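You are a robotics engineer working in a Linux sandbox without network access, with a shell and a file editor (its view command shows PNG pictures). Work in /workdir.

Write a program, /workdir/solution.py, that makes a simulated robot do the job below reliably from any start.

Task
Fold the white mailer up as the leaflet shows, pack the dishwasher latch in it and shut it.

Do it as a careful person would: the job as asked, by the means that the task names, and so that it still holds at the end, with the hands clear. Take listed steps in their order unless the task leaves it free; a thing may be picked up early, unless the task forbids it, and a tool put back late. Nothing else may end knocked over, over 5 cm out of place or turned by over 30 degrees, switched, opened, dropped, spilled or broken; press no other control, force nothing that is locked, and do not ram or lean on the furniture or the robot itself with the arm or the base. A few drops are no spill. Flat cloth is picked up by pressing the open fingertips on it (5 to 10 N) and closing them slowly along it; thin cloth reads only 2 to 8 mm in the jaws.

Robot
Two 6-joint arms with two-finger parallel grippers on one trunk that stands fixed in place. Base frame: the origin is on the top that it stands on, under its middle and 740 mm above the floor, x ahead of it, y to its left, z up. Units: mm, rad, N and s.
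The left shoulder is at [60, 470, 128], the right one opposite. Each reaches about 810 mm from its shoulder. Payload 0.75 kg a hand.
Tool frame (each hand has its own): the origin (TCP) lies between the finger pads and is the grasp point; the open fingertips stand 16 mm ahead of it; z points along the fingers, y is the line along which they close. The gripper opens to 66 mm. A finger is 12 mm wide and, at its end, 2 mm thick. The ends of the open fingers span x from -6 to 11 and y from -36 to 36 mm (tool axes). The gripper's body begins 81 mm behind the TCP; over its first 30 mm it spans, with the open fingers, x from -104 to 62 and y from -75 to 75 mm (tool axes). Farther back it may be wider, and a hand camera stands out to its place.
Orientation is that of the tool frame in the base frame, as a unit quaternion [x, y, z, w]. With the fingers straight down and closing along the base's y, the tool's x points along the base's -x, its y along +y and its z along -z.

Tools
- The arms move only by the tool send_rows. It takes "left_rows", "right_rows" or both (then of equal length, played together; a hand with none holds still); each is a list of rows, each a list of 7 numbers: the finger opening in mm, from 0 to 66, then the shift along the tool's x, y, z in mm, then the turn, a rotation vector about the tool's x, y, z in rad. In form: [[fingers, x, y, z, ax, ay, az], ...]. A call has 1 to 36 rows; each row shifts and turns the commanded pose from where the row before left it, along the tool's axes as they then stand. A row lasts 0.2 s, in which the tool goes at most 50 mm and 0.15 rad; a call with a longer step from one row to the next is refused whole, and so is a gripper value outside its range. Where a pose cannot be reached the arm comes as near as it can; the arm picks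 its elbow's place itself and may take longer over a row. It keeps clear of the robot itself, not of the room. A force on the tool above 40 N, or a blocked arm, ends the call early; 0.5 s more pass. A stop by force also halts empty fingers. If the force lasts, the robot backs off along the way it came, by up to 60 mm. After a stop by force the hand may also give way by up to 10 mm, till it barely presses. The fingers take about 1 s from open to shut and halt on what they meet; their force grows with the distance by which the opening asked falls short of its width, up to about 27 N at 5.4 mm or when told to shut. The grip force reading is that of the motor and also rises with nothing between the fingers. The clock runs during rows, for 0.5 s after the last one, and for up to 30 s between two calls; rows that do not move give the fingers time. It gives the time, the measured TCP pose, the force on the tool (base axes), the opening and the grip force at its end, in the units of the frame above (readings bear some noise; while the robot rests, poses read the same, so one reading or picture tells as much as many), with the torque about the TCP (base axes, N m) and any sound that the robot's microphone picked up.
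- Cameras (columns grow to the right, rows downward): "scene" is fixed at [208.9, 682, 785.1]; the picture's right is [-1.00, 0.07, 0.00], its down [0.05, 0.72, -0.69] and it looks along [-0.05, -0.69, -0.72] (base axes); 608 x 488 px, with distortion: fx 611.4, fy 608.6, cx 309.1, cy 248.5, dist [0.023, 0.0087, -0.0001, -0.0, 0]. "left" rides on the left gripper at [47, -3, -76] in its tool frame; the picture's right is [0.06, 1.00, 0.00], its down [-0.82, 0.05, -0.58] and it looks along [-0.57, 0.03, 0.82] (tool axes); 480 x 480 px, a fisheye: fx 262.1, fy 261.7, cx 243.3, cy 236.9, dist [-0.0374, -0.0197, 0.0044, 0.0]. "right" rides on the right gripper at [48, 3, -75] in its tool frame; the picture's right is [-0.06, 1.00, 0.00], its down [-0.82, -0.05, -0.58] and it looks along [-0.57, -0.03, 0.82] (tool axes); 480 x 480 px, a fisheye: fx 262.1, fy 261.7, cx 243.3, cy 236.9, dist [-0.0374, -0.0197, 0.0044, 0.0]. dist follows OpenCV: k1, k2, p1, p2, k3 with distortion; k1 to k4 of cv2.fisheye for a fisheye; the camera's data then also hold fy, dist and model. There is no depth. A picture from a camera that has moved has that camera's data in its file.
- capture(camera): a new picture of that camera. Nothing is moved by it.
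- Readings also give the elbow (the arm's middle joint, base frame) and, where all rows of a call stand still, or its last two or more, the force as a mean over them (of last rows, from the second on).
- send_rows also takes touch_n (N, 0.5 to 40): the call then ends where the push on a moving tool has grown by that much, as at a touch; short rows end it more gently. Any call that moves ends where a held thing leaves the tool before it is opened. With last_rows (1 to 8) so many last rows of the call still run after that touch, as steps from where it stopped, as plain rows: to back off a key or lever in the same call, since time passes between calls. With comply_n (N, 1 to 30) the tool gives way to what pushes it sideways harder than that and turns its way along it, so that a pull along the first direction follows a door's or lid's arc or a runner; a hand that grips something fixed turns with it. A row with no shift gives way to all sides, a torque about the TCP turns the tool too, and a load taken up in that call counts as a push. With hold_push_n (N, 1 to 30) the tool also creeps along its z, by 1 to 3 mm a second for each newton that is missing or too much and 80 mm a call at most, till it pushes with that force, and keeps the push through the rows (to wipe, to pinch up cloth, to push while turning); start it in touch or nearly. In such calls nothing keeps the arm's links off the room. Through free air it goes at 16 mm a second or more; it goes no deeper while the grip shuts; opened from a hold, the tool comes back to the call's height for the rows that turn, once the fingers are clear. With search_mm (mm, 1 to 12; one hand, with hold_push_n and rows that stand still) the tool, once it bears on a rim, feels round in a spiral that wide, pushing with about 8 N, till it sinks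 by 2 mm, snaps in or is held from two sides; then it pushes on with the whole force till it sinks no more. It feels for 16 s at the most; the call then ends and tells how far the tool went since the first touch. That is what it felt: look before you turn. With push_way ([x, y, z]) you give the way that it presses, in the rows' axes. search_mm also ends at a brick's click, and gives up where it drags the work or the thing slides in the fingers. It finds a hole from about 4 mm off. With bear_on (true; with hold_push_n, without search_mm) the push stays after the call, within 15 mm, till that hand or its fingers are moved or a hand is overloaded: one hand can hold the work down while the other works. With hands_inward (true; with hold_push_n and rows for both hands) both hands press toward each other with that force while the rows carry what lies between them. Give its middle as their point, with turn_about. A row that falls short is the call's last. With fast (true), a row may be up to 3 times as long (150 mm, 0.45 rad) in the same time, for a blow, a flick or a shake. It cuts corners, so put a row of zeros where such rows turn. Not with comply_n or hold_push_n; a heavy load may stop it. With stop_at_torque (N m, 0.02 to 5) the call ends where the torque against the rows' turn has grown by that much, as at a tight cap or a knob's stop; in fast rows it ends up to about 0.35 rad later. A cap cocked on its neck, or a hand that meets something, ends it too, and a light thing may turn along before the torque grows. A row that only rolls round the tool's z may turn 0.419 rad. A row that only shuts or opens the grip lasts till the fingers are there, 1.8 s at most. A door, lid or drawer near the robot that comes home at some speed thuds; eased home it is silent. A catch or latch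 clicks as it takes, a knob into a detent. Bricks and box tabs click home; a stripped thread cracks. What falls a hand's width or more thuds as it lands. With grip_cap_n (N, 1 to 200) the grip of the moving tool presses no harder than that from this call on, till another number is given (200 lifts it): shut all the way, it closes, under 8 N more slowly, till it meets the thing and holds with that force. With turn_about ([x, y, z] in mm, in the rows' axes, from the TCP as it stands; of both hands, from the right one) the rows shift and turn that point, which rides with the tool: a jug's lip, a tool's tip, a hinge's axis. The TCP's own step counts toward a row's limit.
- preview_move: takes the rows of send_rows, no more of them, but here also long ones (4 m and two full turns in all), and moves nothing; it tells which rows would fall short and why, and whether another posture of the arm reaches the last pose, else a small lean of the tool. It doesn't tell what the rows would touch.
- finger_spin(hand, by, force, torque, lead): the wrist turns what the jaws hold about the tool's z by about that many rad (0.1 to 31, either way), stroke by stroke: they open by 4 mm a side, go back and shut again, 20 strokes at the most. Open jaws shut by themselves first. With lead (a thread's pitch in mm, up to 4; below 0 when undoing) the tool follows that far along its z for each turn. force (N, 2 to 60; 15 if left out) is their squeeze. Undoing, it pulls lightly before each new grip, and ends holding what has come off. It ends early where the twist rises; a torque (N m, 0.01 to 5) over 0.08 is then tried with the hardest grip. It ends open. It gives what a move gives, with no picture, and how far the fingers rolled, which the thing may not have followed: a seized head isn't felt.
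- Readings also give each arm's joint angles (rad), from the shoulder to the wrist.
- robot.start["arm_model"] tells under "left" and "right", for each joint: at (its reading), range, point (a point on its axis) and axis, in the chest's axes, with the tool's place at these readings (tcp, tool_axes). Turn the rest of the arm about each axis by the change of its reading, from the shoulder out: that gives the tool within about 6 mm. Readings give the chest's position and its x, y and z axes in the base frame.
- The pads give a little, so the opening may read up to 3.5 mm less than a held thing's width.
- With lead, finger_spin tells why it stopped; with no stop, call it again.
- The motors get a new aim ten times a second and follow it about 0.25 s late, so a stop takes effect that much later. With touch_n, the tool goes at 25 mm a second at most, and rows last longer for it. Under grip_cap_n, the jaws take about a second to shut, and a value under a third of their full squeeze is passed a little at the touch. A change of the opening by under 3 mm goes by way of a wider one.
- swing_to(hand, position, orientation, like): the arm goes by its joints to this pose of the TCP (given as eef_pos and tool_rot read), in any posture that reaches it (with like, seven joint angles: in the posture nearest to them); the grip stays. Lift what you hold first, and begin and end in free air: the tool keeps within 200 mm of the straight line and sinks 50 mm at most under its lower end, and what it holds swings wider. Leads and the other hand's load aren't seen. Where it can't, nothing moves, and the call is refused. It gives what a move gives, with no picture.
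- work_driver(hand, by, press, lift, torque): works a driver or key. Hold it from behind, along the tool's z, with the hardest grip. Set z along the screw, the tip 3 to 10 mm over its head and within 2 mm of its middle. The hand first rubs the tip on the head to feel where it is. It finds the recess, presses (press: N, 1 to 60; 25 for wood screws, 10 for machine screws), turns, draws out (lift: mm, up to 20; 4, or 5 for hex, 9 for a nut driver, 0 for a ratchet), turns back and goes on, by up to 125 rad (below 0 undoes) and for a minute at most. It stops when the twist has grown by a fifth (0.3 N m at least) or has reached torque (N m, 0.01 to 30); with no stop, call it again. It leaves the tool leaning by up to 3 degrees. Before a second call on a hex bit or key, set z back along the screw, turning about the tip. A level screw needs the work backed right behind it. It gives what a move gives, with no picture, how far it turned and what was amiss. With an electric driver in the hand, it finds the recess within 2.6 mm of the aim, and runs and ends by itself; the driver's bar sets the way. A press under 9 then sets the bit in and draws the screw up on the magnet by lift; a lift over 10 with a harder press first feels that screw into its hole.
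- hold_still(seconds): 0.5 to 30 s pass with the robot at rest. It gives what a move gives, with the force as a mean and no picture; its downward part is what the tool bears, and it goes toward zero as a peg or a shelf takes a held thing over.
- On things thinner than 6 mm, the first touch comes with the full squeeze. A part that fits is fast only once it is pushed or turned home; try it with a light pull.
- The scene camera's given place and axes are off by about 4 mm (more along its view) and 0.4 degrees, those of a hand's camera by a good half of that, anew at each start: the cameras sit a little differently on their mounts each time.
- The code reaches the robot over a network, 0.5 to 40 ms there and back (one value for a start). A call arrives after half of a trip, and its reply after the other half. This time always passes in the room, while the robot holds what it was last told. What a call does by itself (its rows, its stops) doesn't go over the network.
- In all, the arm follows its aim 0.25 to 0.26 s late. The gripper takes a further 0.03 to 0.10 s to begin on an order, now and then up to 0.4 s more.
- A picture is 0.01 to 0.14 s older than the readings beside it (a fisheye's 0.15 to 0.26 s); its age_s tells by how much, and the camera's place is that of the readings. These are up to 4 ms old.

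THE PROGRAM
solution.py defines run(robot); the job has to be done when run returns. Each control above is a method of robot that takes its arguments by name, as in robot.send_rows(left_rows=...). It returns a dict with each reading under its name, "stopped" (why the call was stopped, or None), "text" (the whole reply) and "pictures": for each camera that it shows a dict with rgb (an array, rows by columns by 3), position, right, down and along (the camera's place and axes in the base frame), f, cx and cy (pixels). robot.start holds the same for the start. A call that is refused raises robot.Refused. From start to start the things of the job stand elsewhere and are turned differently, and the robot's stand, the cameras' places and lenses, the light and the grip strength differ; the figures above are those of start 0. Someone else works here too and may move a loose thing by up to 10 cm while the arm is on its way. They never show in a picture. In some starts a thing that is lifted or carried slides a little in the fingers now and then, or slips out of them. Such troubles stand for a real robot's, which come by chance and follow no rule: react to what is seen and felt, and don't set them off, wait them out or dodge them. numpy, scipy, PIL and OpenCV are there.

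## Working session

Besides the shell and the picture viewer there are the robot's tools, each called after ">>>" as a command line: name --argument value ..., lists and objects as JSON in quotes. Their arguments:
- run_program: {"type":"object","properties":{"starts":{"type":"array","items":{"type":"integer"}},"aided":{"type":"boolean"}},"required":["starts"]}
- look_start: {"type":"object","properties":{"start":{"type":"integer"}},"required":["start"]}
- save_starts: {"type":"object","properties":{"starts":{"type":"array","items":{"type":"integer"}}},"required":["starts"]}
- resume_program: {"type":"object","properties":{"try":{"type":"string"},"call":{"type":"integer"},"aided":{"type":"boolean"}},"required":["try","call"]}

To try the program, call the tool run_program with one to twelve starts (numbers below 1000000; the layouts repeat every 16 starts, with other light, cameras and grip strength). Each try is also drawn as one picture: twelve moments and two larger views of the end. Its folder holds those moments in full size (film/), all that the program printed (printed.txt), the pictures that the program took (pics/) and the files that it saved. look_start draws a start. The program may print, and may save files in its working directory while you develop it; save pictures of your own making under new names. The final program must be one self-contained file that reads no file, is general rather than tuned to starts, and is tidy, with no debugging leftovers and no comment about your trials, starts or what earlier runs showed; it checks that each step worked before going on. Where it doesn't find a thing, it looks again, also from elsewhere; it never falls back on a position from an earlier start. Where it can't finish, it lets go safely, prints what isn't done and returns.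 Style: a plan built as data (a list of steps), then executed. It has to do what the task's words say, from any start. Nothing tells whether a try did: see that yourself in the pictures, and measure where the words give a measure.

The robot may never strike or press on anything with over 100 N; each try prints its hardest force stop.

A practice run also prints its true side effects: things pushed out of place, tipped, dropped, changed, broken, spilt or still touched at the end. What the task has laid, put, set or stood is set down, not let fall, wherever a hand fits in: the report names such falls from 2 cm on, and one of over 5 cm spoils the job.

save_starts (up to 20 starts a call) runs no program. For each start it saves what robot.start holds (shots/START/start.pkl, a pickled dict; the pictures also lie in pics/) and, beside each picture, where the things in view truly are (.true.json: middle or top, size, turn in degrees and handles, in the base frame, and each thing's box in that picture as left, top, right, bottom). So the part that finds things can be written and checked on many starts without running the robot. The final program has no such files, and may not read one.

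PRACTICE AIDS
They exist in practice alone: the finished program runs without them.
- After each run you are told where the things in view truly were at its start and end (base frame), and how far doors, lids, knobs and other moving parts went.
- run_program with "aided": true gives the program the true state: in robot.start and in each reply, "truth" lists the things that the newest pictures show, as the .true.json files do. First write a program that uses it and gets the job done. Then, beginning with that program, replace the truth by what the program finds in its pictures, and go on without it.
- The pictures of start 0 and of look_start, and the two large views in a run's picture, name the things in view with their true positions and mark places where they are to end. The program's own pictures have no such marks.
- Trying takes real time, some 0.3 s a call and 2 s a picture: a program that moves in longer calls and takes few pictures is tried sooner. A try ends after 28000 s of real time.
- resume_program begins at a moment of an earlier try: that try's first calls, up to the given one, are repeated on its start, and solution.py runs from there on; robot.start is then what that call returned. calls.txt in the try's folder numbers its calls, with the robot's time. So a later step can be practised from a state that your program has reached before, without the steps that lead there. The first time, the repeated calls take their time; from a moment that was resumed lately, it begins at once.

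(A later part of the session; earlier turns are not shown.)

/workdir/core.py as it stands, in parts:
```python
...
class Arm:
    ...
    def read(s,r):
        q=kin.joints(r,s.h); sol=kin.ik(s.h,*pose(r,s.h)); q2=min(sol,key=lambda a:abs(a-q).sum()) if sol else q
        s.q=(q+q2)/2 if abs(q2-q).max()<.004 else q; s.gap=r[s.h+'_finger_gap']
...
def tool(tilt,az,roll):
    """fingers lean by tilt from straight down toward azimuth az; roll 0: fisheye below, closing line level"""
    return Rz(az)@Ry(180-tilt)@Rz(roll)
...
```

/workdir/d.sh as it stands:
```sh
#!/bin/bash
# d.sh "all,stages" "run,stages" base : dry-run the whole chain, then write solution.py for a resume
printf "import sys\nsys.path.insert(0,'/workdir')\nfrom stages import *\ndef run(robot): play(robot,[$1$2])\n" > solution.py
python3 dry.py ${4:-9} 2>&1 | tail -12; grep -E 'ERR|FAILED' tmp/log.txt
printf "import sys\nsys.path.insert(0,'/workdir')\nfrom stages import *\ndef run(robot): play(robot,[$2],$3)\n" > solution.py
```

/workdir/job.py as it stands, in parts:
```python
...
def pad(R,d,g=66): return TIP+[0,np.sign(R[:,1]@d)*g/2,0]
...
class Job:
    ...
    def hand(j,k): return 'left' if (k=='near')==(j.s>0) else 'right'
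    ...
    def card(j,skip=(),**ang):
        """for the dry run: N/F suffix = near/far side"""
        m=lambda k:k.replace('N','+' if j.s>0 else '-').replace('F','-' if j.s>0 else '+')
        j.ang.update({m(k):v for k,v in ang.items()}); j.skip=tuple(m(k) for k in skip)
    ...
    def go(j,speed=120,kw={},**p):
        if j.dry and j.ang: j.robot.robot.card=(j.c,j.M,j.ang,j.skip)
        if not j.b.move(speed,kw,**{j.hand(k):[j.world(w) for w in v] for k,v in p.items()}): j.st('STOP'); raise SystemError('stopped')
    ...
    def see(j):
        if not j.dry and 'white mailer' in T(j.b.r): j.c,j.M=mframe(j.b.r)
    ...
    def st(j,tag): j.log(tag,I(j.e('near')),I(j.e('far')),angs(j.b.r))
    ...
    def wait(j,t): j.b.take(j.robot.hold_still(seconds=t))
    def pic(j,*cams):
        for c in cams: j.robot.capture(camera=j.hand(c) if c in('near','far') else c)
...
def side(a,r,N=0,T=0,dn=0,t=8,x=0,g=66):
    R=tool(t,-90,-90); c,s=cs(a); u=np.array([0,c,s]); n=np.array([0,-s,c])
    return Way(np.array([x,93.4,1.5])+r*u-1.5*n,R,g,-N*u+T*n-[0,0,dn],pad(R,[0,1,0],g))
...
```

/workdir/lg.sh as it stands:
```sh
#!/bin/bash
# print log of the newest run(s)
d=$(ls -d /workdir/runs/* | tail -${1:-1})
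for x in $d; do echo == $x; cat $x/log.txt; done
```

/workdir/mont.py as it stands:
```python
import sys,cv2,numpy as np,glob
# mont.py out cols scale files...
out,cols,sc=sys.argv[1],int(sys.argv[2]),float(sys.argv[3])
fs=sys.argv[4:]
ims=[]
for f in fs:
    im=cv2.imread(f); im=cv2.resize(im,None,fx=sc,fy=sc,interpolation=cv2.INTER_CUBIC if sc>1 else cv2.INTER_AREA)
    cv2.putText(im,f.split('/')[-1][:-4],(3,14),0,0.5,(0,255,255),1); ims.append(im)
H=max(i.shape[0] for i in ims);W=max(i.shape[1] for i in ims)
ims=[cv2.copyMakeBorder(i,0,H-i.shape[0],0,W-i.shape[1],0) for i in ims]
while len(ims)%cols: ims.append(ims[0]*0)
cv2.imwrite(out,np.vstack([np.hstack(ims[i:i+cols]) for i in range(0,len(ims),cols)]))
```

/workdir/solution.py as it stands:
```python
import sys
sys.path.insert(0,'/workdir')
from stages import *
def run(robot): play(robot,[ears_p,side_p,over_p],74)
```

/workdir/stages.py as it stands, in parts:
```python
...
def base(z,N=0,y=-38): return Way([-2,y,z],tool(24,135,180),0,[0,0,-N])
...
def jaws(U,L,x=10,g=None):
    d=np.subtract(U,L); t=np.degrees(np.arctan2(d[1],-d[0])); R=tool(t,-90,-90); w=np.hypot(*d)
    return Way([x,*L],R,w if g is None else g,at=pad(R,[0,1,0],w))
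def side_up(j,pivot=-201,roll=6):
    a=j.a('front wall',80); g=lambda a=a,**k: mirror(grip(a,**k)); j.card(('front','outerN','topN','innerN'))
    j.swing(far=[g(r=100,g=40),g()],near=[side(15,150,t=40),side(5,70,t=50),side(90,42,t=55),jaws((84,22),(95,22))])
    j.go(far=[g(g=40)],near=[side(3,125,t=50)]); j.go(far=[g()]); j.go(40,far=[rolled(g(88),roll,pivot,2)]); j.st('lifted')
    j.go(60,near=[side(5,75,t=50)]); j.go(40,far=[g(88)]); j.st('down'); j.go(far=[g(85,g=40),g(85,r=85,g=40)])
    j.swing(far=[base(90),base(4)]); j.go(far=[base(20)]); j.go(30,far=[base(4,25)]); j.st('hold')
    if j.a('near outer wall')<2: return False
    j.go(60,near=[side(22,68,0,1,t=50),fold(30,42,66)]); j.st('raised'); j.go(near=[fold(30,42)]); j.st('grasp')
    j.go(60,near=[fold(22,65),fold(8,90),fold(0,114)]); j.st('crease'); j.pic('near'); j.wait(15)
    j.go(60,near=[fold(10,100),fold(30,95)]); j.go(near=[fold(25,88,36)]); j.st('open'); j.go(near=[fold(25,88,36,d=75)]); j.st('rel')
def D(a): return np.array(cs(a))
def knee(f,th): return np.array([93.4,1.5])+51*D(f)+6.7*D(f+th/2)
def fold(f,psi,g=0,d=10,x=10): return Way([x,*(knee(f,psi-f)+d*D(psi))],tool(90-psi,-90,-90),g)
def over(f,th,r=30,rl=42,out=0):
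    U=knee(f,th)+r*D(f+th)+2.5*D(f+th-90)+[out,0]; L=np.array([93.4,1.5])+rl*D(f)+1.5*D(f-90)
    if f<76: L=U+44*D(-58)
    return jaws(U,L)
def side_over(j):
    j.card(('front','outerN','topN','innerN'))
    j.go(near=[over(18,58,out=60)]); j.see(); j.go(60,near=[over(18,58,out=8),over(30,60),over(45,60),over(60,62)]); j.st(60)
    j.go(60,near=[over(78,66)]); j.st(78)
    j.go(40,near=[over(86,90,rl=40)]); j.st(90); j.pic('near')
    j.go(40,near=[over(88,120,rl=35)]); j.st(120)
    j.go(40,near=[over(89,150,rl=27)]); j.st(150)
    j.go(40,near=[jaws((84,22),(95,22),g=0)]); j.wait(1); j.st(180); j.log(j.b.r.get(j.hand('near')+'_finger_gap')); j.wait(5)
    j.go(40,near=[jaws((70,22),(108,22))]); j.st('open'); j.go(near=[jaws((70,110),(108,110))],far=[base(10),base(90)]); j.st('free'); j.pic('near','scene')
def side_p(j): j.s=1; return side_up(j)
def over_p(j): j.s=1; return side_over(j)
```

View /workdir/runs/047_start9/film.png

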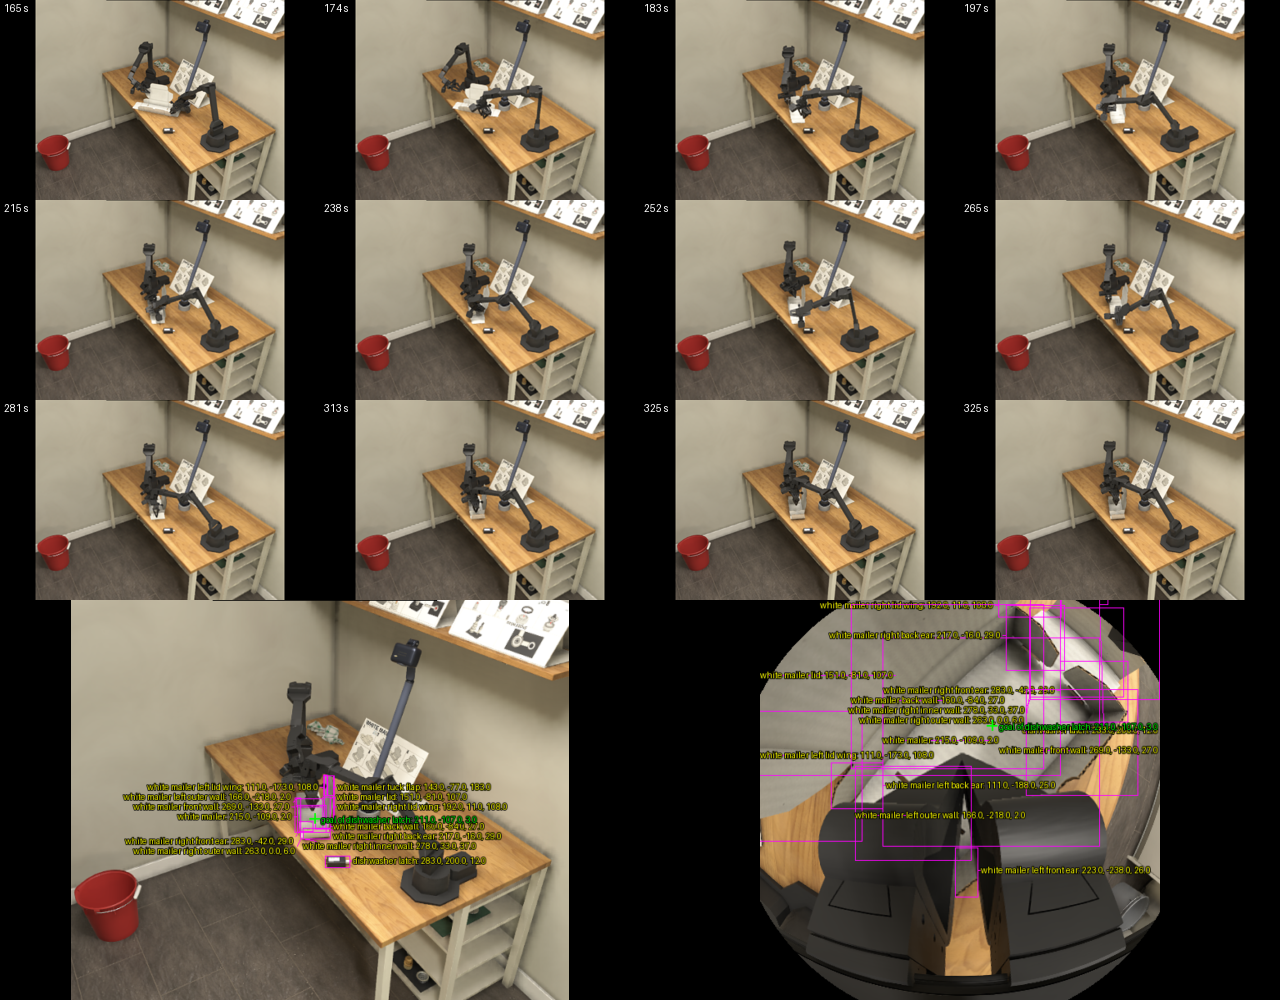

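View /workdir/start0/pics/000_scene.png

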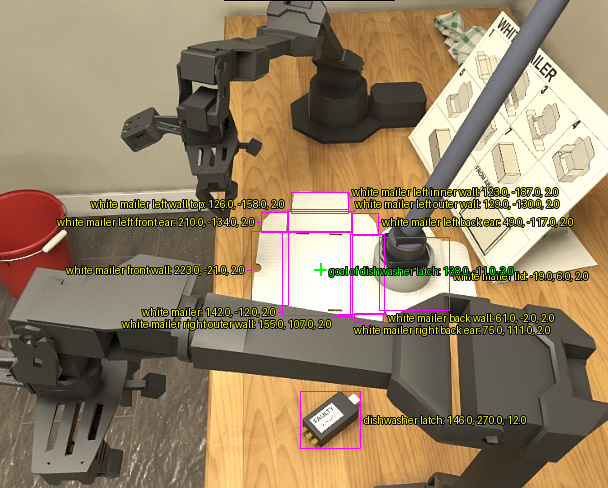

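```bash
cd /workdir; python3 - <<'E'
s=open('stages.py').read()
s=s.replace("j.go(60,near=[fold(10,100),fold(30,95)]); j.go(near=[fold(25,88,36)]); j.st('open'); j.go(near=[fold(25,88,36,d=75)]); j.st('rel')",
"j.go(60,near=[fold(20,104),fold(40,100),fold(55,104)]); j.st('up'); j.go(60,near=[fold(35,92)]); j.go(near=[fold(28,86,36)]); j.st('open'); j.go(near=[fold(28,86,36,d=75)]); j.st('rel')")
a=s.index("def side_over"); b=s.index("def side_p")
s=s[:a]+'''def lower(y,z,t=50,g=66,x=10): R=tool(t,-90,-90); return Way([x,y,z],R,g,at=pad(R,[0,1,0],g))
def side_over(j):
    j.card(('front','outerN','topN','innerN'))
    j.go(near=[lower(200,75),lower(155,12)]); j.see(); j.go(60,near=[side(14,43,t=50,x=10)]); j.st('under')
    j.go(60,near=[side(a,42,T=4,t=50,x=10) for a in (30,45,60,75,87)]); j.st(87); j.pic('near')
    j.go(40,near=[over(87,66,r=33,rl=42)]); j.st(66)
    j.go(40,near=[over(87,90,rl=38)]); j.st(90)
    j.go(40,near=[over(88,120,rl=32)]); j.st(120); j.pic('near')
    j.go(40,near=[over(89,150,rl=25)]); j.st(150)
    j.go(40,near=[jaws((84,22),(95,22),g=0)]); j.wait(1); j.st(180); j.log(j.b.r.get(j.hand('near')+'_finger_gap')); j.wait(5)
    j.go(40,near=[jaws((70,22),(108,22))]); j.st('open'); j.go(near=[jaws((70,110),(108,110))],far=[base(10),base(90)]); j.st('free'); j.pic('near','scene')
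'''+s[b:]
open('stages.py','w').write(s)
E
./d.sh "to_edge,front_up,to_a,back_up,back_over,to_b,ears_p," "side_p,over_p" 102
```

```text
call 45 back_over R.finger1_3-lid 2
call 46 back_over R.finger1_3-lid 4
call 69 ears_p L.eye-wing+ 5
call 71 ears_p L.finger-1_4-fear+ -1; L.rail-front 1
call 72 ears_p L.finger-1_4-fear+ 3
call 105 over_p L.finger1_3-fear+ 0
dry ok 107 calls
```

>>> resume_program --try "047_start9" --call 102 --aided true

```text
start 9: the program ran to its end; ended at 327 s after 42 calls; force stops 0; side effects: none; picture: runs/048_start9/film.png
truly, at the start (base frame, mm): white mailer middle [239.0, -42.0, 2.0], turned 101.0 degrees; dishwasher latch middle [283.0, 200.0, 12.0], turned 150.0 degrees; white mailer inside top [235.0, -43.0, 3.0], turned 101.0 degrees; white mailer left front ear middle [340.0, -138.0, 2.0], turned to -0.0 degrees (shut 90.0, open 0.0); white mailer left outer wall middle [262.0, -159.0, 2.0], turned to -0.0 degrees (shut 90.0, open 0.0); white mailer front wall middle [319.0, -26.0, 2.0], turned to 0.0 degrees (shut 90.0, open 0.0); white mailer left wall top middle [268.0, -187.0, 2.0], turned to 0.0 degrees (shut 90.0, open 0.0); white mailer left inner wall middle [273.0, -215.0, 2.0], turned to 0.0 degrees (shut 90.0, open 0.0); white mailer left back ear middle [182.0, -170.0, 2.0], turned to 0.0 degrees (shut 90.0, open 0.0); white mailer right front ear middle [295.0, 86.0, 2.0], turned to -0.0 degrees (shut 90.0, open 0.0); white mailer back wall middle [158.0, -58.0, 2.0], turned to -0.0 degrees (shut 90.0, open 0.0); white mailer right inner wall middle [204.0, 131.0, 2.0], turned to 0.0 degrees (shut 90.0, open 0.0); white mailer right wall top middle [209.0, 103.0, 2.0], turned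 to 0.0 degrees (shut 90.0, open 0.0); white mailer right outer wall middle [215.0, 75.0, 2.0], turned to -0.0 degrees (shut 90.0, open 0.0); white mailer left lid wing middle [98.0, -173.0, 2.0], turned to 0.0 degrees (shut 90.0, open 0.0); white mailer lid middle [79.0, -74.0, 2.0], turned to -0.0 degrees (shut 90.0, open 0.0)
truly, at the end (base frame, mm): white mailer middle [215.0, -109.0, 2.0], turned 66.0 degrees; dishwasher latch middle [283.0, 200.0, 12.0], turned 150.0 degrees; white mailer inside top [211.0, -108.0, 3.0], turned 66.0 degrees; white mailer right inner wall middle [257.0, -15.0, 59.0], turned to 70.8 degrees (shut 90.0, open 0.0); white mailer right lid wing middle [194.0, 10.0, 108.0], turned to 1.4 degrees (shut 90.0, open 0.0); white mailer lid middle [152.0, -81.0, 107.0], turned to 1.0 degrees (shut 90.0, open 0.0); white mailer right wall top middle [266.0, 5.0, 45.0], turned to 31.5 degrees (shut 90.0, open 0.0); white mailer left lid wing middle [112.0, -173.0, 108.0], turned to 4.4 degrees (shut 90.0, open 0.0); white mailer right front ear middle [284.0, -41.0, 29.0], turned to 87.1 degrees (shut 90.0, open 0.0); white mailer front wall middle [269.0, -134.0, 27.0], turned to 81.6 degrees (shut 90.0, open 0.0); white mailer right outer wall middle [259.0, -10.0, 22.0], turned to 51.7 degrees (shut 90.0, open 0.0); white mailer right back ear middle [220.0, -13.0, 29.0], turned to 89.4 degrees (shut 90.0, open 0.0); white mailer back wall middle [160.0, -85.0, 27.0], turned to 83.1 degrees (shut 90.0, open 0.0); white mailer left front ear middle [223.0, -239.0, 25.0], turned to -0.8 degrees (shut 90.0, open 0.0); white mailer tuck flap middle [145.0, -78.0, 183.0], turned to 0.1 degrees (shut 90.0, open 0.0); white mailer left back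 ear middle [111.0, -188.0, 25.0], turned to -5.7 degrees (shut 90.0, open 0.0)
truly, parts that move: white mailer left front ear turns from 90 (shut) to 0 (open) degrees: -0 at the start, -0.9 to -0 on the way, -0.8 at the end; white mailer left outer wall turns from 90 (shut) to 0 (open) degrees: -0 at the start, -0 to 2.4 on the way, 0.9 at the end; white mailer front wall turns from 90 (shut) to 0 (open) degrees: 0 at the start, 0 to 86.7 on the way, 81.6 at the end; white mailer left wall top turns from 90 (shut) to 0 (open) degrees: 0 at the start, 0 to 1.8 on the way, 1.2 at the end; white mailer left inner wall turns from 90 (shut) to 0 (open) degrees: 0 at the start, 0 to 1.4 on the way, 1.3 at the end; white mailer left back ear turns from 90 (shut) to 0 (open) degrees: 0 at the start, -5.7 to 0 on the way, -5.7 at the end; white mailer right front ear turns from 90 (shut) to 0 (open) degrees: -0 at the start, -0.7 to 158.7 on the way, 87.1 at the end; white mailer back wall turns from 90 (shut) to 0 (open) degrees: -0 at the start, -0 to 92.4 on the way, 83.1 at the end
```

```bash
cd /workdir; ./lg.sh; cat runs/048_start9/printed.txt; ls runs/048_start9/pics; python3 mont.py tmp/a.png 3 0.8 runs/048_start9/pics/*left.png
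```

```text
== /workdir/runs/048_start9
-- side_p after call 105
lifted [-1 -0 -1] [-0 -1 -1] (214,-108) y-24 t8 BW=84 FW=82 LLW=4 LOW=2 LWT=2 RBE=99 RFE=76
down [1 -0 0] [0 1 1] (216,-107) y-24 t1 BW=83 FW=87 LLW=4 RBE=99 RFE=76 RIW=4 RLW=2 ROW=10 RWT=5
hold [1 -1 -0] [-2 -7 0] (214,-111) y-24 BW=83 FW=83 LLW=4 RBE=99 RFE=76 RIW=4 RLW=2 ROW=10 RWT=5
raised [-3 -2 -1] [-2 -7 0] (214,-111) y-24 BW=83 FW=83 LLW=4 RBE=99 RFE=76 RIW=6 RLW=2 ROW=10 RWT=6
grasp [2 3 -2] [-2 -7 -0] (214,-110) y-24 BW=83 FW=83 LLW=4 RBE=99 RFE=76 RIW=8 RLW=2 ROW=25 RWT=9
crease [1 -1 2] [-2 -7 -0] (214,-110) y-24 BW=83 FW=83 LLW=4 RBE=99 RFE=76 RIW=93 RLW=2 ROW=3 RWT=17
up [0 3 -1] [-2 -6 0] (214,-110) y-24 BW=83 FW=82 LLW=4 RBE=99 RFE=80 RIW=47 ROW=50 RWT=8
open [0 1 -1] [-2 -6 0] (214,-110) y-24 BW=83 FW=82 LLW=4 RBE=99 RFE=80 RIW=55 ROW=21 RWT=7
rel [-0 -0 -1] [-2 -6 0] (214,-110) y-24 BW=83 FW=82 LLW=4 RBE=99 RFE=80 RIW=55 ROW=21 RWT=7
-- over_p after call 128
under [-1 -0 -1] [-2 -6 0] (214,-110) y-24 BW=83 FW=82 LLW=4 RBE=99 RFE=80 RIW=55 ROW=21 RWT=7
87 [1 1 -1] [-2 -6 0] (214,-109) y-24 BW=83 FW=81 LLW=4 RBE=99 RFE=88 RIW=55 ROW=86 RWT=7
66 [2 1 1] [-2 -6 0] (214,-109) y-24 BW=83 FW=81 LBE=-6 RBE=99 RFE=92 RIW=60 ROW=86 RWT=7
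90 [2 1 2] [-2 -6 0] (214,-109) y-24 BW=83 FW=81 LBE=-6 RBE=99 RFE=92 RIW=75 ROW=87 RWT=10
120 [2 -1 2] [-2 -6 0] (214,-109) y-24 BW=83 FW=81 LBE=-6 RBE=99 RFE=92 RIW=97 ROW=89 RWT=15
150 [3 -0 4] [-2 -6 0] (214,-109) y-24 BW=83 FW=81 LBE=-6 RBE=94 RFE=92 RIW=124 ROW=91 RWT=15
180 [2 0 8] [-2 -6 0] (214,-109) y-24 BW=83 FW=81 LBE=-6 RBE=90 RFE=90 RIW=125 ROW=91 RWT=50
9.0
open [1 -1 2] [-2 -5 0] (214,-109) y-24 BW=83 FW=82 LBE=-6 RBE=89 RFE=89 RIW=105 ROW=88 RWT=43
free [-1 -2 -1] [1 0 -1] (215,-109) y-24 BW=83 FW=82 LBE=-6 LLW=4 RBE=89 RFE=87 RIW=71 ROW=52 RWT=32
-- end after call 144
134_scene.json
134_scene.png
156_left.json
156_left.png
166_left.json
166_left.png
170_left.json
170_left.png
178_left.json
178_left.png
179_scene.json
179_scene.png
```

View /workdir/tmp/a.png

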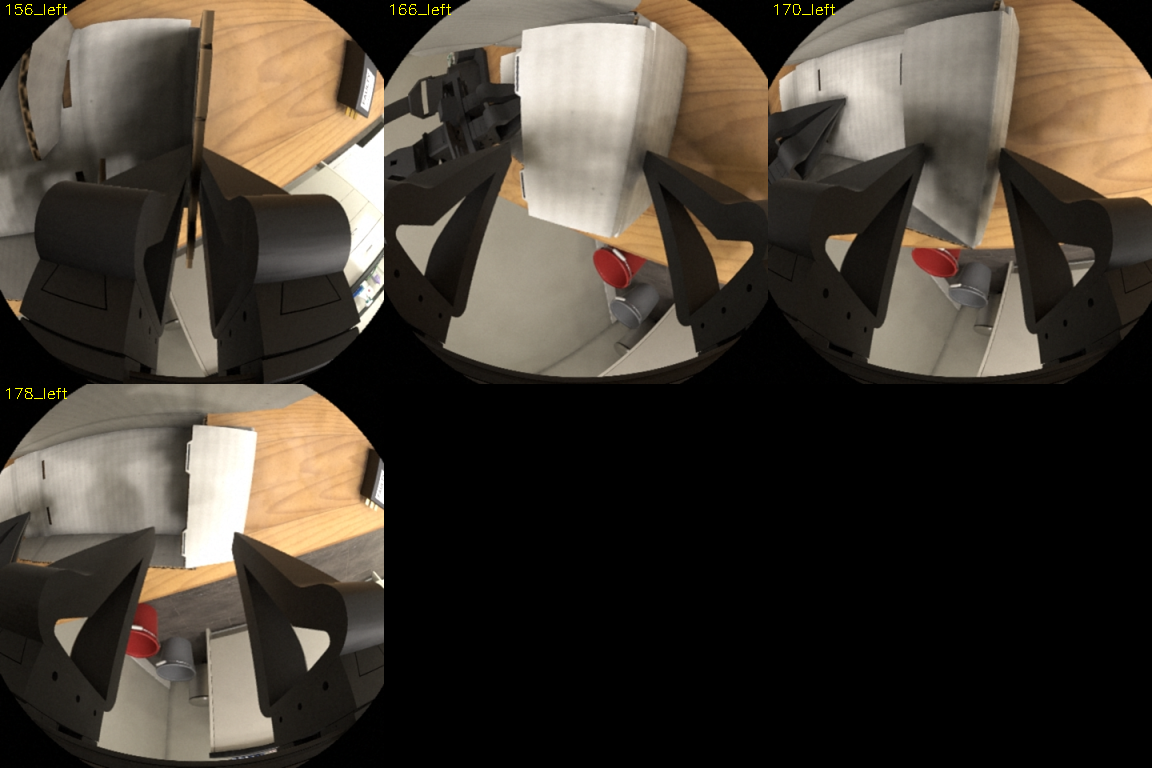

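```bash
cd /workdir; sed -n '/side_p/,$p' runs/046_start9/log.txt | cut -c1-150; sed -n '134,146p' runs/048_start9/calls.txt | cut -c1-150
```

```text
-- side_p after call 99
lifted [-1 -0 -1] [-0 -1 -2] (215,-110) y-24 t7 BW=71 FW=72 LBE=-6 LOW=2 RBE=102 RFE=79
down [-1 -0 -0] [1 0 1] (217,-108) y-24 t1 BW=71 FW=75 LBE=-6 RBE=102 RFE=79 RIW=4 ROW=9 RWT=4
hold [0 -1 0] [-3 -7 0] (215,-111) y-24 BW=72 FW=75 LBE=-6 RBE=102 RFE=79 RIW=4 ROW=10 RWT=5
92 [4 -1 3] [-3 -6 1] (215,-111) y-24 BW=72 FW=75 LBE=-6 RBE=102 RFE=89 ROW=89
rel [-1 -0 -2] [-3 -6 0] (215,-111) y-24 BW=72 FW=75 LBE=-6 RBE=102 RFE=98 ROW=46
-- over_p after call 118
up [0 1 -1] [-4 -3 0] (216,-111) y-24 BW=72 FW=75 LBE=-6 RBE=102 RFE=98 RIW=2 ROW=89 RWT=2
60 [1 1 2] [-4 -3 0] (216,-111) y-24 BW=71 FW=73 LBE=-6 RBE=135 RFE=142 RIW=12 ROW=101 RWT=23
90 [2 -2 4] [-3 -3 0] (216,-111) y-24 BW=70 FW=71 LBE=-6 RBE=126 RFE=129 RIW=12 ROW=100 RWT=56
120 [2 -5 12] [-4 -3 0] (216,-111) y-24 BW=69 FW=70 LBE=-6 RBE=125 RFE=128 RIW=50 ROW=100 RWT=42
150 [1 -10 22] [-4 -3 0] (216,-111) y-24 BW=68 FW=69 LBE=-6 RBE=120 RFE=124 RIW=72 ROW=100 RWT=28
180 [2 -13 28] [-4 -3 0] (216,-111) y-24 BW=67 FW=67 LBE=-6 RBE=115 RFE=117 RIW=96 ROW=99 RWT=6
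ft_finger_gap: 19.5
left_finger_force: 33.0
left_joint angles: [1.204, 0.7, 0.0, 1.045, 0.014, 1.319, 0.757]
left_elbow: [145.8, 247.1, 318.9]
right_eef_pos: [196.2, -154.2, 16.3]
right_tool_rot: [0.547, 0.812, 0.116, -0.165]
right_ft_force: [-1.7, 2.1, 23.1]
right_mean force: [-0.68, 1.94, 23.06]
right_wrist_torque: [0.09, 0.05, -0.01]
right_finger_gap: 0.0
right_finger_force: 25.8
right_joint angles: [0.974, 0.101, 0.0, 2.295, 0.62, 0.595, 1.665]
right_elbow: [109.9, -396.1, 420.0]
chest position: [0.1, 0.2, 128.0]
chest axes: [[1.0, 0.0, 0.0003], [0.0, 1.0, -0.0001], [-0.0003, 0.0001, 1.0]]
open [2 -8 27] [-4 -3 0] (216,-111) y-24 BW=70 FW=70 LBE=-6 RBE=124 RFE=125 RIW=74 ROW=100 RWT=26
free [0 0 3] [0 -1 -1] (216,-112) y-24 BW=68 FW=69 LBE=-6 LLW=4 RBE=102 RFE=98 RIW=58 ROW=57 RWT=20
-- end after call 133
134 310.0 s send_rows
135 311.9 s send_rows
136 311.9 s capture
137 313.5 s send_rows
138 315.2 s send_rows
139 316.7 s hold_still
140 322.2 s hold_still
141 324.4 s send_rows
142 327.2 s send_rows
143 327.2 s capture
144 327.2 s capture
```

```bash
cd /workdir; cat >> stages.py <<'E'
def test(j):
    j.s=1; j.b.arm['left'].way.gap=0
    def P(z,N=0,g=0,t=0): w=jaws((84,z),(95,z),g=g); w.push=np.array([0,0,-N]); w.R=Rx(t)@w.R; return w
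    j.go(30,near=[P(22)]); j.st('p')
    for z,N in((18,8),(14,16),(10,22)): j.go(20,near=[P(z,N)]); j.wait(1); j.st(z)
    j.go(20,near=[P(14)]); j.st('back')
    j.go(40,near=[jaws((70,22),(108,22))]); j.st('open'); j.pic('near')
E
./d.sh "" "test" 139 >/dev/null; cat solution.py
```

```text
import sys
sys.path.insert(0,'/workdir')
from stages import *
def run(robot): play(robot,[test],139)
```

>>> resume_program --try "048_start9" --call 139 --aided true

```text
start 9: the program ran to its end; ended at 329 s after 13 calls; force stops 0; side effects: mailer is still touched; mailer right inner is still touched; picture: runs/049_start9/film.png
truly, at the start (base frame, mm): white mailer middle [239.0, -42.0, 2.0], turned 101.0 degrees; dishwasher latch middle [283.0, 200.0, 12.0], turned 150.0 degrees; white mailer inside top [235.0, -43.0, 3.0], turned 101.0 degrees; white mailer left front ear middle [340.0, -138.0, 2.0], turned to -0.0 degrees (shut 90.0, open 0.0); white mailer left outer wall middle [262.0, -159.0, 2.0], turned to -0.0 degrees (shut 90.0, open 0.0); white mailer front wall middle [319.0, -26.0, 2.0], turned to 0.0 degrees (shut 90.0, open 0.0); white mailer left wall top middle [268.0, -187.0, 2.0], turned to 0.0 degrees (shut 90.0, open 0.0); white mailer left inner wall middle [273.0, -215.0, 2.0], turned to 0.0 degrees (shut 90.0, open 0.0); white mailer left back ear middle [182.0, -170.0, 2.0], turned to 0.0 degrees (shut 90.0, open 0.0); white mailer right front ear middle [295.0, 86.0, 2.0], turned to -0.0 degrees (shut 90.0, open 0.0); white mailer back wall middle [158.0, -58.0, 2.0], turned to -0.0 degrees (shut 90.0, open 0.0); white mailer right inner wall middle [204.0, 131.0, 2.0], turned to 0.0 degrees (shut 90.0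, open 0.0); white mailer right wall top middle [209.0, 103.0, 2.0], turned to 0.0 degrees (shut 90.0, open 0.0); white mailer right outer wall middle [215.0, 75.0, 2.0], turned to -0.0 degrees (shut 90.0, open 0.0); white mailer left lid wing middle [98.0, -173.0, 2.0], turned to 0.0 degrees (shut 90.0, open 0.0); white mailer lid middle [79.0, -74.0, 2.0], turned to -0.0 degrees (shut 90.0, open 0.0)
truly, at the end (base frame, mm): white mailer middle [214.0, -109.0, 2.0], turned 66.0 degrees; dishwasher latch middle [283.0, 200.0, 12.0], turned 150.0 degrees; white mailer inside top [210.0, -108.0, 3.0], turned 66.0 degrees; white mailer right wall top middle [252.0, -23.0, 55.0], turned to 43.9 degrees (shut 90.0, open 0.0); white mailer right inner wall middle [244.0, -41.0, 40.0], turned to 95.4 degrees (shut 90.0, open 0.0); white mailer right outer wall middle [252.0, -22.0, 27.0], turned to 86.0 degrees (shut 90.0, open 0.0); white mailer right back ear middle [219.0, -13.0, 29.0], turned to 89.3 degrees (shut 90.0, open 0.0); white mailer left outer wall middle [165.0, -218.0, 2.0], turned to 0.7 degrees (shut 90.0, open 0.0); white mailer front wall middle [269.0, -134.0, 27.0], turned to 81.8 degrees (shut 90.0, open 0.0); white mailer back wall middle [159.0, -85.0, 27.0], turned to 82.9 degrees (shut 90.0, open 0.0); white mailer left front ear middle [222.0, -238.0, 25.0], turned to -0.8 degrees (shut 90.0, open 0.0); white mailer left back ear middle [111.0, -188.0, 25.0], turned to -5.7 degrees (shut 90.0, open 0.0); white mailer left wall top middle [153.0, -244.0, 2.0], turned to 1.2 degrees (shut 90.0, open 0.0); white mailer right lid wing middle [192.0, 10.0, 108.0], turned to 1.4 degrees (shut 90.0, open 0.0); white mailer lid middle [151.0, -81.0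, 107.0], turned to 1.0 degrees (shut 90.0, open 0.0); white mailer left lid wing middle [111.0, -173.0, 108.0], turned to 4.4 degrees (shut 90.0, open 0.0)
truly, parts that move: white mailer left front ear turns from 90 (shut) to 0 (open) degrees: -0 at the start, -0.9 to -0 on the way, -0.8 at the end; white mailer left outer wall turns from 90 (shut) to 0 (open) degrees: -0 at the start, -0 to 2.4 on the way, 0.7 at the end; white mailer front wall turns from 90 (shut) to 0 (open) degrees: 0 at the start, 0 to 86.7 on the way, 81.8 at the end; white mailer left wall top turns from 90 (shut) to 0 (open) degrees: 0 at the start, 0 to 1.8 on the way, 1.2 at the end; white mailer left inner wall turns from 90 (shut) to 0 (open) degrees: 0 at the start, 0 to 0 on the way, 0 at the end; white mailer left back ear turns from 90 (shut) to 0 (open) degrees: 0 at the start, -5.7 to 0 on the way, -5.7 at the end; white mailer right front ear turns from 90 (shut) to 0 (open) degrees: -0 at the start, -0 to 92.5 on the way, 88.7 at the end; white mailer back wall turns from 90 (shut) to 0 (open) degrees: -0 at the start, -0 to 85 on the way, 82.9 at the end
```

```bash
cd /workdir; ./lg.sh; cat runs/049_start9/printed.txt
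```

```text
== /workdir/runs/049_start9
-- test after call 142
p [3 -0 8] [0 -0 0] (214,-109) y-24 BW=83 FW=82 LBE=-6 RBE=90 RFE=90 RIW=121 ROW=90 RWT=58
18 [3 0 11] [0 -1 0] (214,-109) y-24 BW=83 FW=82 LBE=-6 RBE=90 RFE=90 RIW=121 ROW=90 RWT=59
14 [3 -0 15] [0 -1 0] (214,-109) y-24 BW=83 FW=82 LBE=-6 RBE=90 RFE=90 RIW=120 ROW=90 RWT=59
10 [3 -0 19] [0 -1 0] (214,-110) y-24 BW=83 FW=82 LBE=-6 RBE=90 RFE=90 RIW=119 ROW=90 RWT=60
back [3 -0 15] [0 -1 1] (214,-110) y-24 BW=83 FW=82 LBE=-6 RBE=90 RFE=90 RIW=119 ROW=90 RWT=60
open [1 -3 10] [-0 -1 1] (214,-109) y-24 BW=83 FW=82 LBE=-6 RBE=89 RFE=89 RIW=95 ROW=86 RWT=44
-- end after call 152
```

```bash
cd /workdir; python3 - <<'E'
s=open('stages.py').read()
a=s.index("    j.go(60,near=[side(22,68,0,1,t=50)"); b=s.index("def D(a)")
s=s[:a]+'''    j.go(60,near=[side(20,62,0,1,t=50),fold(27,40,36)]); j.st('raised'); j.go(near=[fold(27,40)]); j.st('grasp')
    j.go(60,near=[fold(22,65)]); j.st(65); j.go(60,near=[fold(14,90),fold(8,118)]); j.st('crease'); j.pic('near'); j.wait(8)
    j.go(60,near=[fold(20,108),fold(40,104),fold(55,108)]); j.st('up'); j.go(60,near=[fold(35,96)]); j.go(near=[fold(28,88,36)]); j.st('open'); j.go(near=[fold(28,88,36,d=85)]); j.st('rel')
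'''+s[b:]
s=s.replace("def fold(f,psi,g=0,d=10,x=10): return Way([x,*(knee(f,psi-f)+d*D(psi))]","def fold(f,psi,g=0,d=-1,x=10): return Way([x,*(np.array([93.4,1.5])+51*D(f)+d*D(psi))]")
s=s.replace("def knee(f,th): return np.array([93.4,1.5])+51*D(f)+6.7*D(f+th/2)","def knee(f,th): return np.array([93.4,1.5])+51*D(f)+6.7*D(f+min(th,100))")
s=s.replace("j.go(40,near=[over(89,150,rl=25)]); j.st(150)","j.go(40,near=[over(89,145,rl=25)]); j.st(145); j.go(40,near=[over(89,160,rl=23)]); j.st(160)")
open('stages.py','w').write(s)
E
./d.sh "to_edge,front_up,to_a,back_up,back_over,to_b,ears_p," "side_p,over_p" 102
```

```text
call 45 back_over R.finger1_3-lid 2
call 46 back_over R.finger1_3-lid 4
call 69 ears_p L.eye-wing+ 5
call 71 ears_p L.finger-1_4-fear+ -1; L.rail-front 1
call 72 ears_p L.finger-1_4-fear+ 3
call 94 side_p L.finger-1_8-fear+ -3; L.finger-1_7-bear+ 3
dry ok 109 calls
```

```bash
cd /workdir; sed -i 's/fold(14,90),fold(8,118)/fold(14,90),fold(8,113)/' stages.py; ./d.sh "to_edge,front_up,to_a,back_up,back_over,to_b,ears_p," "side_p,over_p" 102 | tail -2
```

```text
call 94 side_p L.finger-1_8-fear+ 1
dry ok 109 calls
```

>>> resume_program --try "047_start9" --call 102 --aided true

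```text
start 9: the program ran to its end; ended at 322 s after 45 calls; force stops 0; side effects: none; picture: runs/050_start9/film.png
truly, at the start (base frame, mm): white mailer middle [239.0, -42.0, 2.0], turned 101.0 degrees; dishwasher latch middle [283.0, 200.0, 12.0], turned 150.0 degrees; white mailer inside top [235.0, -43.0, 3.0], turned 101.0 degrees; white mailer left front ear middle [340.0, -138.0, 2.0], turned to -0.0 degrees (shut 90.0, open 0.0); white mailer left outer wall middle [262.0, -159.0, 2.0], turned to -0.0 degrees (shut 90.0, open 0.0); white mailer front wall middle [319.0, -26.0, 2.0], turned to 0.0 degrees (shut 90.0, open 0.0); white mailer left wall top middle [268.0, -187.0, 2.0], turned to 0.0 degrees (shut 90.0, open 0.0); white mailer left inner wall middle [273.0, -215.0, 2.0], turned to 0.0 degrees (shut 90.0, open 0.0); white mailer left back ear middle [182.0, -170.0, 2.0], turned to 0.0 degrees (shut 90.0, open 0.0); white mailer right front ear middle [295.0, 86.0, 2.0], turned to -0.0 degrees (shut 90.0, open 0.0); white mailer back wall middle [158.0, -58.0, 2.0], turned to -0.0 degrees (shut 90.0, open 0.0); white mailer right inner wall middle [204.0, 131.0, 2.0], turned to 0.0 degrees (shut 90.0, open 0.0); white mailer right wall top middle [209.0, 103.0, 2.0], turned to 0.0 degrees (shut 90.0, open 0.0); white mailer right outer wall middle [215.0, 75.0, 2.0], turned to -0.0 degrees (shut 90.0, open 0.0); white mailer left lid wing middle [98.0, -173.0, 2.0], turned to 0.0 degrees (shut 90.0, open 0.0); white mailer lid middle [79.0, -74.0, 2.0], turned to -0.0 degrees (shut 90.0, open 0.0)
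truly, at the end (base frame, mm): white mailer middle [210.0, -114.0, 2.0], turned 65.0 degrees; dishwasher latch middle [283.0, 200.0, 12.0], turned 150.0 degrees; white mailer inside top [206.0, -113.0, 3.0], turned 65.0 degrees; white mailer right inner wall middle [252.0, -22.0, 58.0], turned to 44.5 degrees (shut 90.0, open 0.0); white mailer lid middle [148.0, -86.0, 107.0], turned to 0.8 degrees (shut 90.0, open 0.0); white mailer right lid wing middle [190.0, 5.0, 108.0], turned to 1.4 degrees (shut 90.0, open 0.0); white mailer right wall top middle [261.0, -1.0, 44.0], turned to 59.2 degrees (shut 90.0, open 0.0); white mailer left lid wing middle [108.0, -178.0, 109.0], turned to 4.4 degrees (shut 90.0, open 0.0); white mailer tuck flap middle [141.0, -83.0, 183.0], turned to 0.1 degrees (shut 90.0, open 0.0); white mailer right front ear middle [279.0, -46.0, 29.0], turned to 87.0 degrees (shut 90.0, open 0.0); white mailer front wall middle [264.0, -139.0, 27.0], turned to 83.0 degrees (shut 90.0, open 0.0); white mailer right outer wall middle [255.0, -14.0, 21.0], turned to 50.0 degrees (shut 90.0, open 0.0); white mailer right back ear middle [216.0, -17.0, 28.0], turned to 87.1 degrees (shut 90.0, open 0.0); white mailer back wall middle [156.0, -90.0, 27.0], turned to 83.6 degrees (shut 90.0, open 0.0); white mailer left front ear middle [216.0, -243.0, 26.0], turned to -0.8 degrees (shut 90.0, open 0.0); white mailer left back ear middle [106.0, -193.0, 25.0], turned to -5.7 degrees (shut 90.0, open 0.0)
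truly, parts that move: white mailer left front ear turns from 90 (shut) to 0 (open) degrees: -0 at the start, -0.9 to -0 on the way, -0.8 at the end; white mailer left outer wall turns from 90 (shut) to 0 (open) degrees: -0 at the start, -0 to 2.4 on the way, 0.6 at the end; white mailer front wall turns from 90 (shut) to 0 (open) degrees: 0 at the start, 0 to 86.5 on the way, 83 at the end; white mailer left wall top turns from 90 (shut) to 0 (open) degrees: 0 at the start, 0 to 1.8 on the way, 1.2 at the end; white mailer left inner wall turns from 90 (shut) to 0 (open) degrees: 0 at the start, 0 to 0 on the way, 0 at the end; white mailer left back ear turns from 90 (shut) to 0 (open) degrees: 0 at the start, -5.7 to 0 on the way, -5.7 at the end; white mailer right front ear turns from 90 (shut) to 0 (open) degrees: -0 at the start, -0 to 100.3 on the way, 87 at the end; white mailer back wall turns from 90 (shut) to 0 (open) degrees: -0 at the start, -0 to 85 on the way, 83.6 at the end
STOP stopped in row 2 (left hand): the held thing left the tool; the commanded pose is now the measured one
```

```bash
cd /workdir; ./lg.sh | cut -c1-140; cat runs/050_start9/printed.txt
```

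```text
== /workdir/runs/050_start9
-- side_p after call 105
lifted [-2 0 -1] [-1 -0 -1] (214,-109) y-24 t8 BW=83 FW=82 LBE=-6 LLW=4 LOW=2 LWT=2 RBE=99 RFE=76
down [0 0 0] [1 0 1] (216,-107) y-24 t1 BW=83 FW=86 LBE=-6 RBE=99 RFE=76 RIW=4 RLW=2 ROW=9 RWT=5
hold [1 -0 0] [-2 -6 0] (214,-111) y-24 BW=82 FW=83 LBE=-6 RBE=99 RFE=76 RIW=4 RLW=2 ROW=10 RWT=5
raised [-0 1 -1] [-2 -6 0] (215,-111) y-24 BW=82 FW=83 LBE=-6 RBE=99 RFE=76 RIW=6 RLW=2 ROW=15 RWT=6
grasp [2 2 -2] [-2 -6 0] (215,-111) y-24 BW=82 FW=83 LBE=-6 RBE=99 RFE=76 RIW=5 RLW=2 ROW=23 RWT=13
65 [2 -0 1] [-2 -6 0] (215,-111) y-24 BW=82 FW=83 LBE=-6 RBE=99 RFE=76 RIW=5 RLW=2 ROW=21 RWT=39
crease [1 -3 1] [-2 -6 0] (215,-111) y-24 BW=82 FW=83 LBE=-6 RBE=99 RFE=76 RIW=5 RLW=2 ROW=8 RWT=100
up [0 2 -2] [-2 -5 0] (215,-110) y-24 BW=82 FW=82 LBE=-6 LLW=4 RBE=99 RFE=79 ROW=48 RWT=59
open [0 0 -0] [-2 -5 0] (215,-110) y-24 BW=82 FW=82 LBE=-6 LLW=4 RBE=99 RFE=79 ROW=20 RWT=58
rel [-0 -1 -0] [-2 -5 0] (215,-110) y-24 BW=82 FW=82 LBE=-6 LLW=4 RBE=99 RFE=79 ROW=20 RWT=58
-- over_p after call 129
under [-1 0 0] [-2 -5 0] (215,-110) y-24 BW=82 FW=82 LBE=-6 LLW=4 RBE=99 RFE=79 ROW=20 RWT=58
87 [1 1 1] [-2 -5 0] (215,-110) y-24 BW=82 FW=81 LBE=-6 LLW=4 RBE=99 RFE=88 ROW=85 RWT=58
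66 [2 2 1] [-2 -5 0] (215,-110) y-24 BW=82 FW=81 LBE=-6 RBE=99 RFE=89 ROW=84 RWT=63
90 [2 1 2] [-2 -5 0] (215,-110) y-24 BW=82 FW=81 LBE=-6 RBE=99 RFE=89 RIW=5 ROW=84 RWT=82
120 [3 -2 8] [-2 -5 0] (215,-110) y-24 BW=83 FW=83 LBE=-6 RBE=102 RFE=100 RIW=18 ROW=91 RWT=81
145 [3 -2 11] [-2 -5 0] (215,-110) y-24 BW=83 FW=83 LBE=-6 RBE=99 RFE=98 RIW=49 ROW=91 RWT=75
160 [4 -1 12] [-2 -5 1] (213,-112) y-24 BW=84 FW=84 LBE=-6 RBE=89 RFE=90 RIW=58 ROW=88 RWT=90
180 [3 -5 15] [-2 -4 1] (212,-112) y-25 BW=84 FW=84 LBE=-6 RBE=89 RFE=89 RIW=76 ROW=89 RWT=88
12.8
open [3 -5 17] [-2 -5 1] (214,-108) y-24 BW=84 FW=84 LBE=-6 RBE=88 RFE=88 RIW=52 ROW=83 RWT=72
free [0 -2 10] [4 10 20] (210,-114) y-25 BW=84 FW=83 LBE=-6 LLW=4 RBE=87 RFE=87 RIW=44 ROW=50 RWT=59
-- end after call 147
STOP stopped in row 2 (left hand): the held thing left the tool; the commanded pose is now the measured one
```

```bash
cd /workdir; python3 - <<'E'
s=open('stages.py').read()
a=s.index("def over(f"); b=s.index("def lower(")
s=s[:a]+'''def over(f,th,F=(0,0),r=31,rl=21,g=None,dg=0):
    U=knee(f,th)+r*D(f+th)+1.5*D(f+th-90); L=np.array([93.4,1.5])+rl*D(f)+1.5*D(f-90); U[1]=max(U[1],L[1])
    w=jaws(U,L,g=g); w.push=np.array([0,*F],float); w.gap+=dg; return w
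'''+s[b:]
a=s.index("    j.go(40,near=[over(87,66"); b=s.index("def side_p")
s=s[:a]+'''    j.wait(3); j.go(60,near=[side(68,40,t=54,x=10),side(66,22,t=58,x=10,T=4)]); j.st('low')
    j.go(40,near=[over(80,62,(-8,0))]); j.st(62)
    j.go(40,near=[over(84,90,(-2,-9))]); j.st(90)
    j.go(40,near=[over(85,120,(-1,-12))]); j.st(120); j.pic('near')
    j.go(40,near=[over(87,145,(-6,-9),dg=-2)]); j.st(145); j.go(40,near=[over(89,162,(-8,-5),dg=-3)]); j.st(162)
    j.go(40,near=[over(90,180,(-8,0),g=0)]); j.wait(1); j.st(180); j.log(j.b.r.get(j.hand('near')+'_finger_gap'))
    j.go(40,near=[jaws((76,22),(104,22))]); j.st('open'); j.go(near=[jaws((76,110),(104,110))]); j.go(far=[base(10),base(90)]); j.st('free'); j.pic('near','scene')
'''+s[b:]
open('stages.py','w').write(s)
E
./d.sh "to_edge,front_up,to_a,back_up,back_over,to_b,ears_p,side_p," "over_p" 129 | tail -3
```

```text
call 94 side_p L.finger-1_8-fear+ 1
call 107 over_p L.finger1_3-fear+ 4
dry ok 111 calls
```

```bash
cd /workdir; sed -i 's/j.go(near=\[lower(200,75),lower(155,12)\])/j.go(near=[lower(200,75),lower(155,12)],far=[base(4,25)])/' stages.py
```

```text
(no output)
```

>>> resume_program --try "050_start9" --call 129 --aided true

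```text
start 9: the program ran to its end; ended at 319 s after 19 calls; force stops 1, the hardest at 53 N; side effects: mailer right side is still touched; mailer right roll is still touched; mailer right inner is still touched; picture: runs/051_start9/film.png
truly, at the start (base frame, mm): white mailer middle [239.0, -42.0, 2.0], turned 101.0 degrees; dishwasher latch middle [283.0, 200.0, 12.0], turned 150.0 degrees; white mailer inside top [235.0, -43.0, 3.0], turned 101.0 degrees; white mailer left front ear middle [340.0, -138.0, 2.0], turned to -0.0 degrees (shut 90.0, open 0.0); white mailer left outer wall middle [262.0, -159.0, 2.0], turned to -0.0 degrees (shut 90.0, open 0.0); white mailer front wall middle [319.0, -26.0, 2.0], turned to 0.0 degrees (shut 90.0, open 0.0); white mailer left wall top middle [268.0, -187.0, 2.0], turned to 0.0 degrees (shut 90.0, open 0.0); white mailer left inner wall middle [273.0, -215.0, 2.0], turned to 0.0 degrees (shut 90.0, open 0.0); white mailer left back ear middle [182.0, -170.0, 2.0], turned to 0.0 degrees (shut 90.0, open 0.0); white mailer right front ear middle [295.0, 86.0, 2.0], turned to -0.0 degrees (shut 90.0, open 0.0); white mailer back wall middle [158.0, -58.0, 2.0], turned to -0.0 degrees (shut 90.0, open 0.0); white mailer right inner wall middle [204.0, 131.0, 2.0], turned to 0.0 degrees (shut 90.0, open 0.0); white mailer right wall top middle [209.0, 103.0, 2.0], turned to 0.0 degrees (shut 90.0, open 0.0); white mailer right outer wall middle [215.0, 75.0, 2.0], turned to -0.0 degrees (shut 90.0, open 0.0); white mailer left lid wing middle [98.0, -173.0, 2.0], turned to 0.0 degrees (shut 90.0, open 0.0); white mailer lid middle [79.0, -74.0, 2.0], turned to -0.0 degrees (shut 90.0, open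 0.0)
truly, at the end (base frame, mm): white mailer middle [219.0, -108.0, 13.0], turned 66.0 degrees; dishwasher latch middle [283.0, 200.0, 12.0], turned 150.0 degrees; white mailer inside top [215.0, -107.0, 15.0], turned 66.0 degrees; white mailer right inner wall middle [252.0, -30.0, 73.0], turned to 108.3 degrees (shut 90.0, open 0.0); white mailer right outer wall middle [259.0, -16.0, 46.0], turned to 66.8 degrees (shut 90.0, open 0.0); white mailer right wall top middle [262.0, -8.0, 74.0], turned to 9.8 degrees (shut 90.0, open 0.0); white mailer right front ear middle [283.0, -46.0, 48.0], turned to 100.2 degrees (shut 90.0, open 0.0); white mailer right back ear middle [220.0, -18.0, 47.0], turned to 100.5 degrees (shut 90.0, open 0.0); white mailer back wall middle [164.0, -86.0, 38.0], turned to 84.7 degrees (shut 90.0, open 0.0); white mailer front wall middle [271.0, -134.0, 39.0], turned to 84.7 degrees (shut 90.0, open 0.0); white mailer left outer wall middle [171.0, -217.0, 3.0], turned to 2.5 degrees (shut 90.0, open 0.0); white mailer left back ear middle [116.0, -190.0, 26.0], turned to -5.7 degrees (shut 90.0, open 0.0); white mailer left front ear middle [226.0, -238.0, 27.0], turned to -0.4 degrees (shut 90.0, open 0.0); white mailer right lid wing middle [191.0, 2.0, 128.0], turned to -1.5 degrees (shut 90.0, open 0.0); white mailer left wall top middle [160.0, -243.0, 2.0], turned to 2.0 degrees (shut 90.0, open 0.0); white mailer lid middle [152.0, -89.0, 118.0], turned to -1.3 degrees (shut 90.0, open 0.0)
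truly, parts that move: white mailer left front ear turns from 90 (shut) to 0 (open) degrees: -0 at the start, -0.9 to -0 on the way, -0.4 at the end; white mailer left outer wall turns from 90 (shut) to 0 (open) degrees: -0 at the start, -0 to 2.5 on the way, 2.5 at the end; white mailer front wall turns from 90 (shut) to 0 (open) degrees: 0 at the start, 0 to 93.3 on the way, 84.7 at the end; white mailer left wall top turns from 90 (shut) to 0 (open) degrees: 0 at the start, 0 to 2 on the way, 2 at the end; white mailer left inner wall turns from 90 (shut) to 0 (open) degrees: 0 at the start, 0 to 0 on the way, 0 at the end; white mailer left back ear turns from 90 (shut) to 0 (open) degrees: 0 at the start, -5.7 to 0 on the way, -5.7 at the end; white mailer right front ear turns from 90 (shut) to 0 (open) degrees: -0 at the start, -0 to 162.8 on the way, 100.2 at the end; white mailer back wall turns from 90 (shut) to 0 (open) degrees: -0 at the start, -0 to 93.3 on the way, 84.7 at the end
STOP stopped in row 4 (right hand): the force on the tool passed its limit at 53 N (the readings are from after the stop); the commanded pose is now the measured one
```

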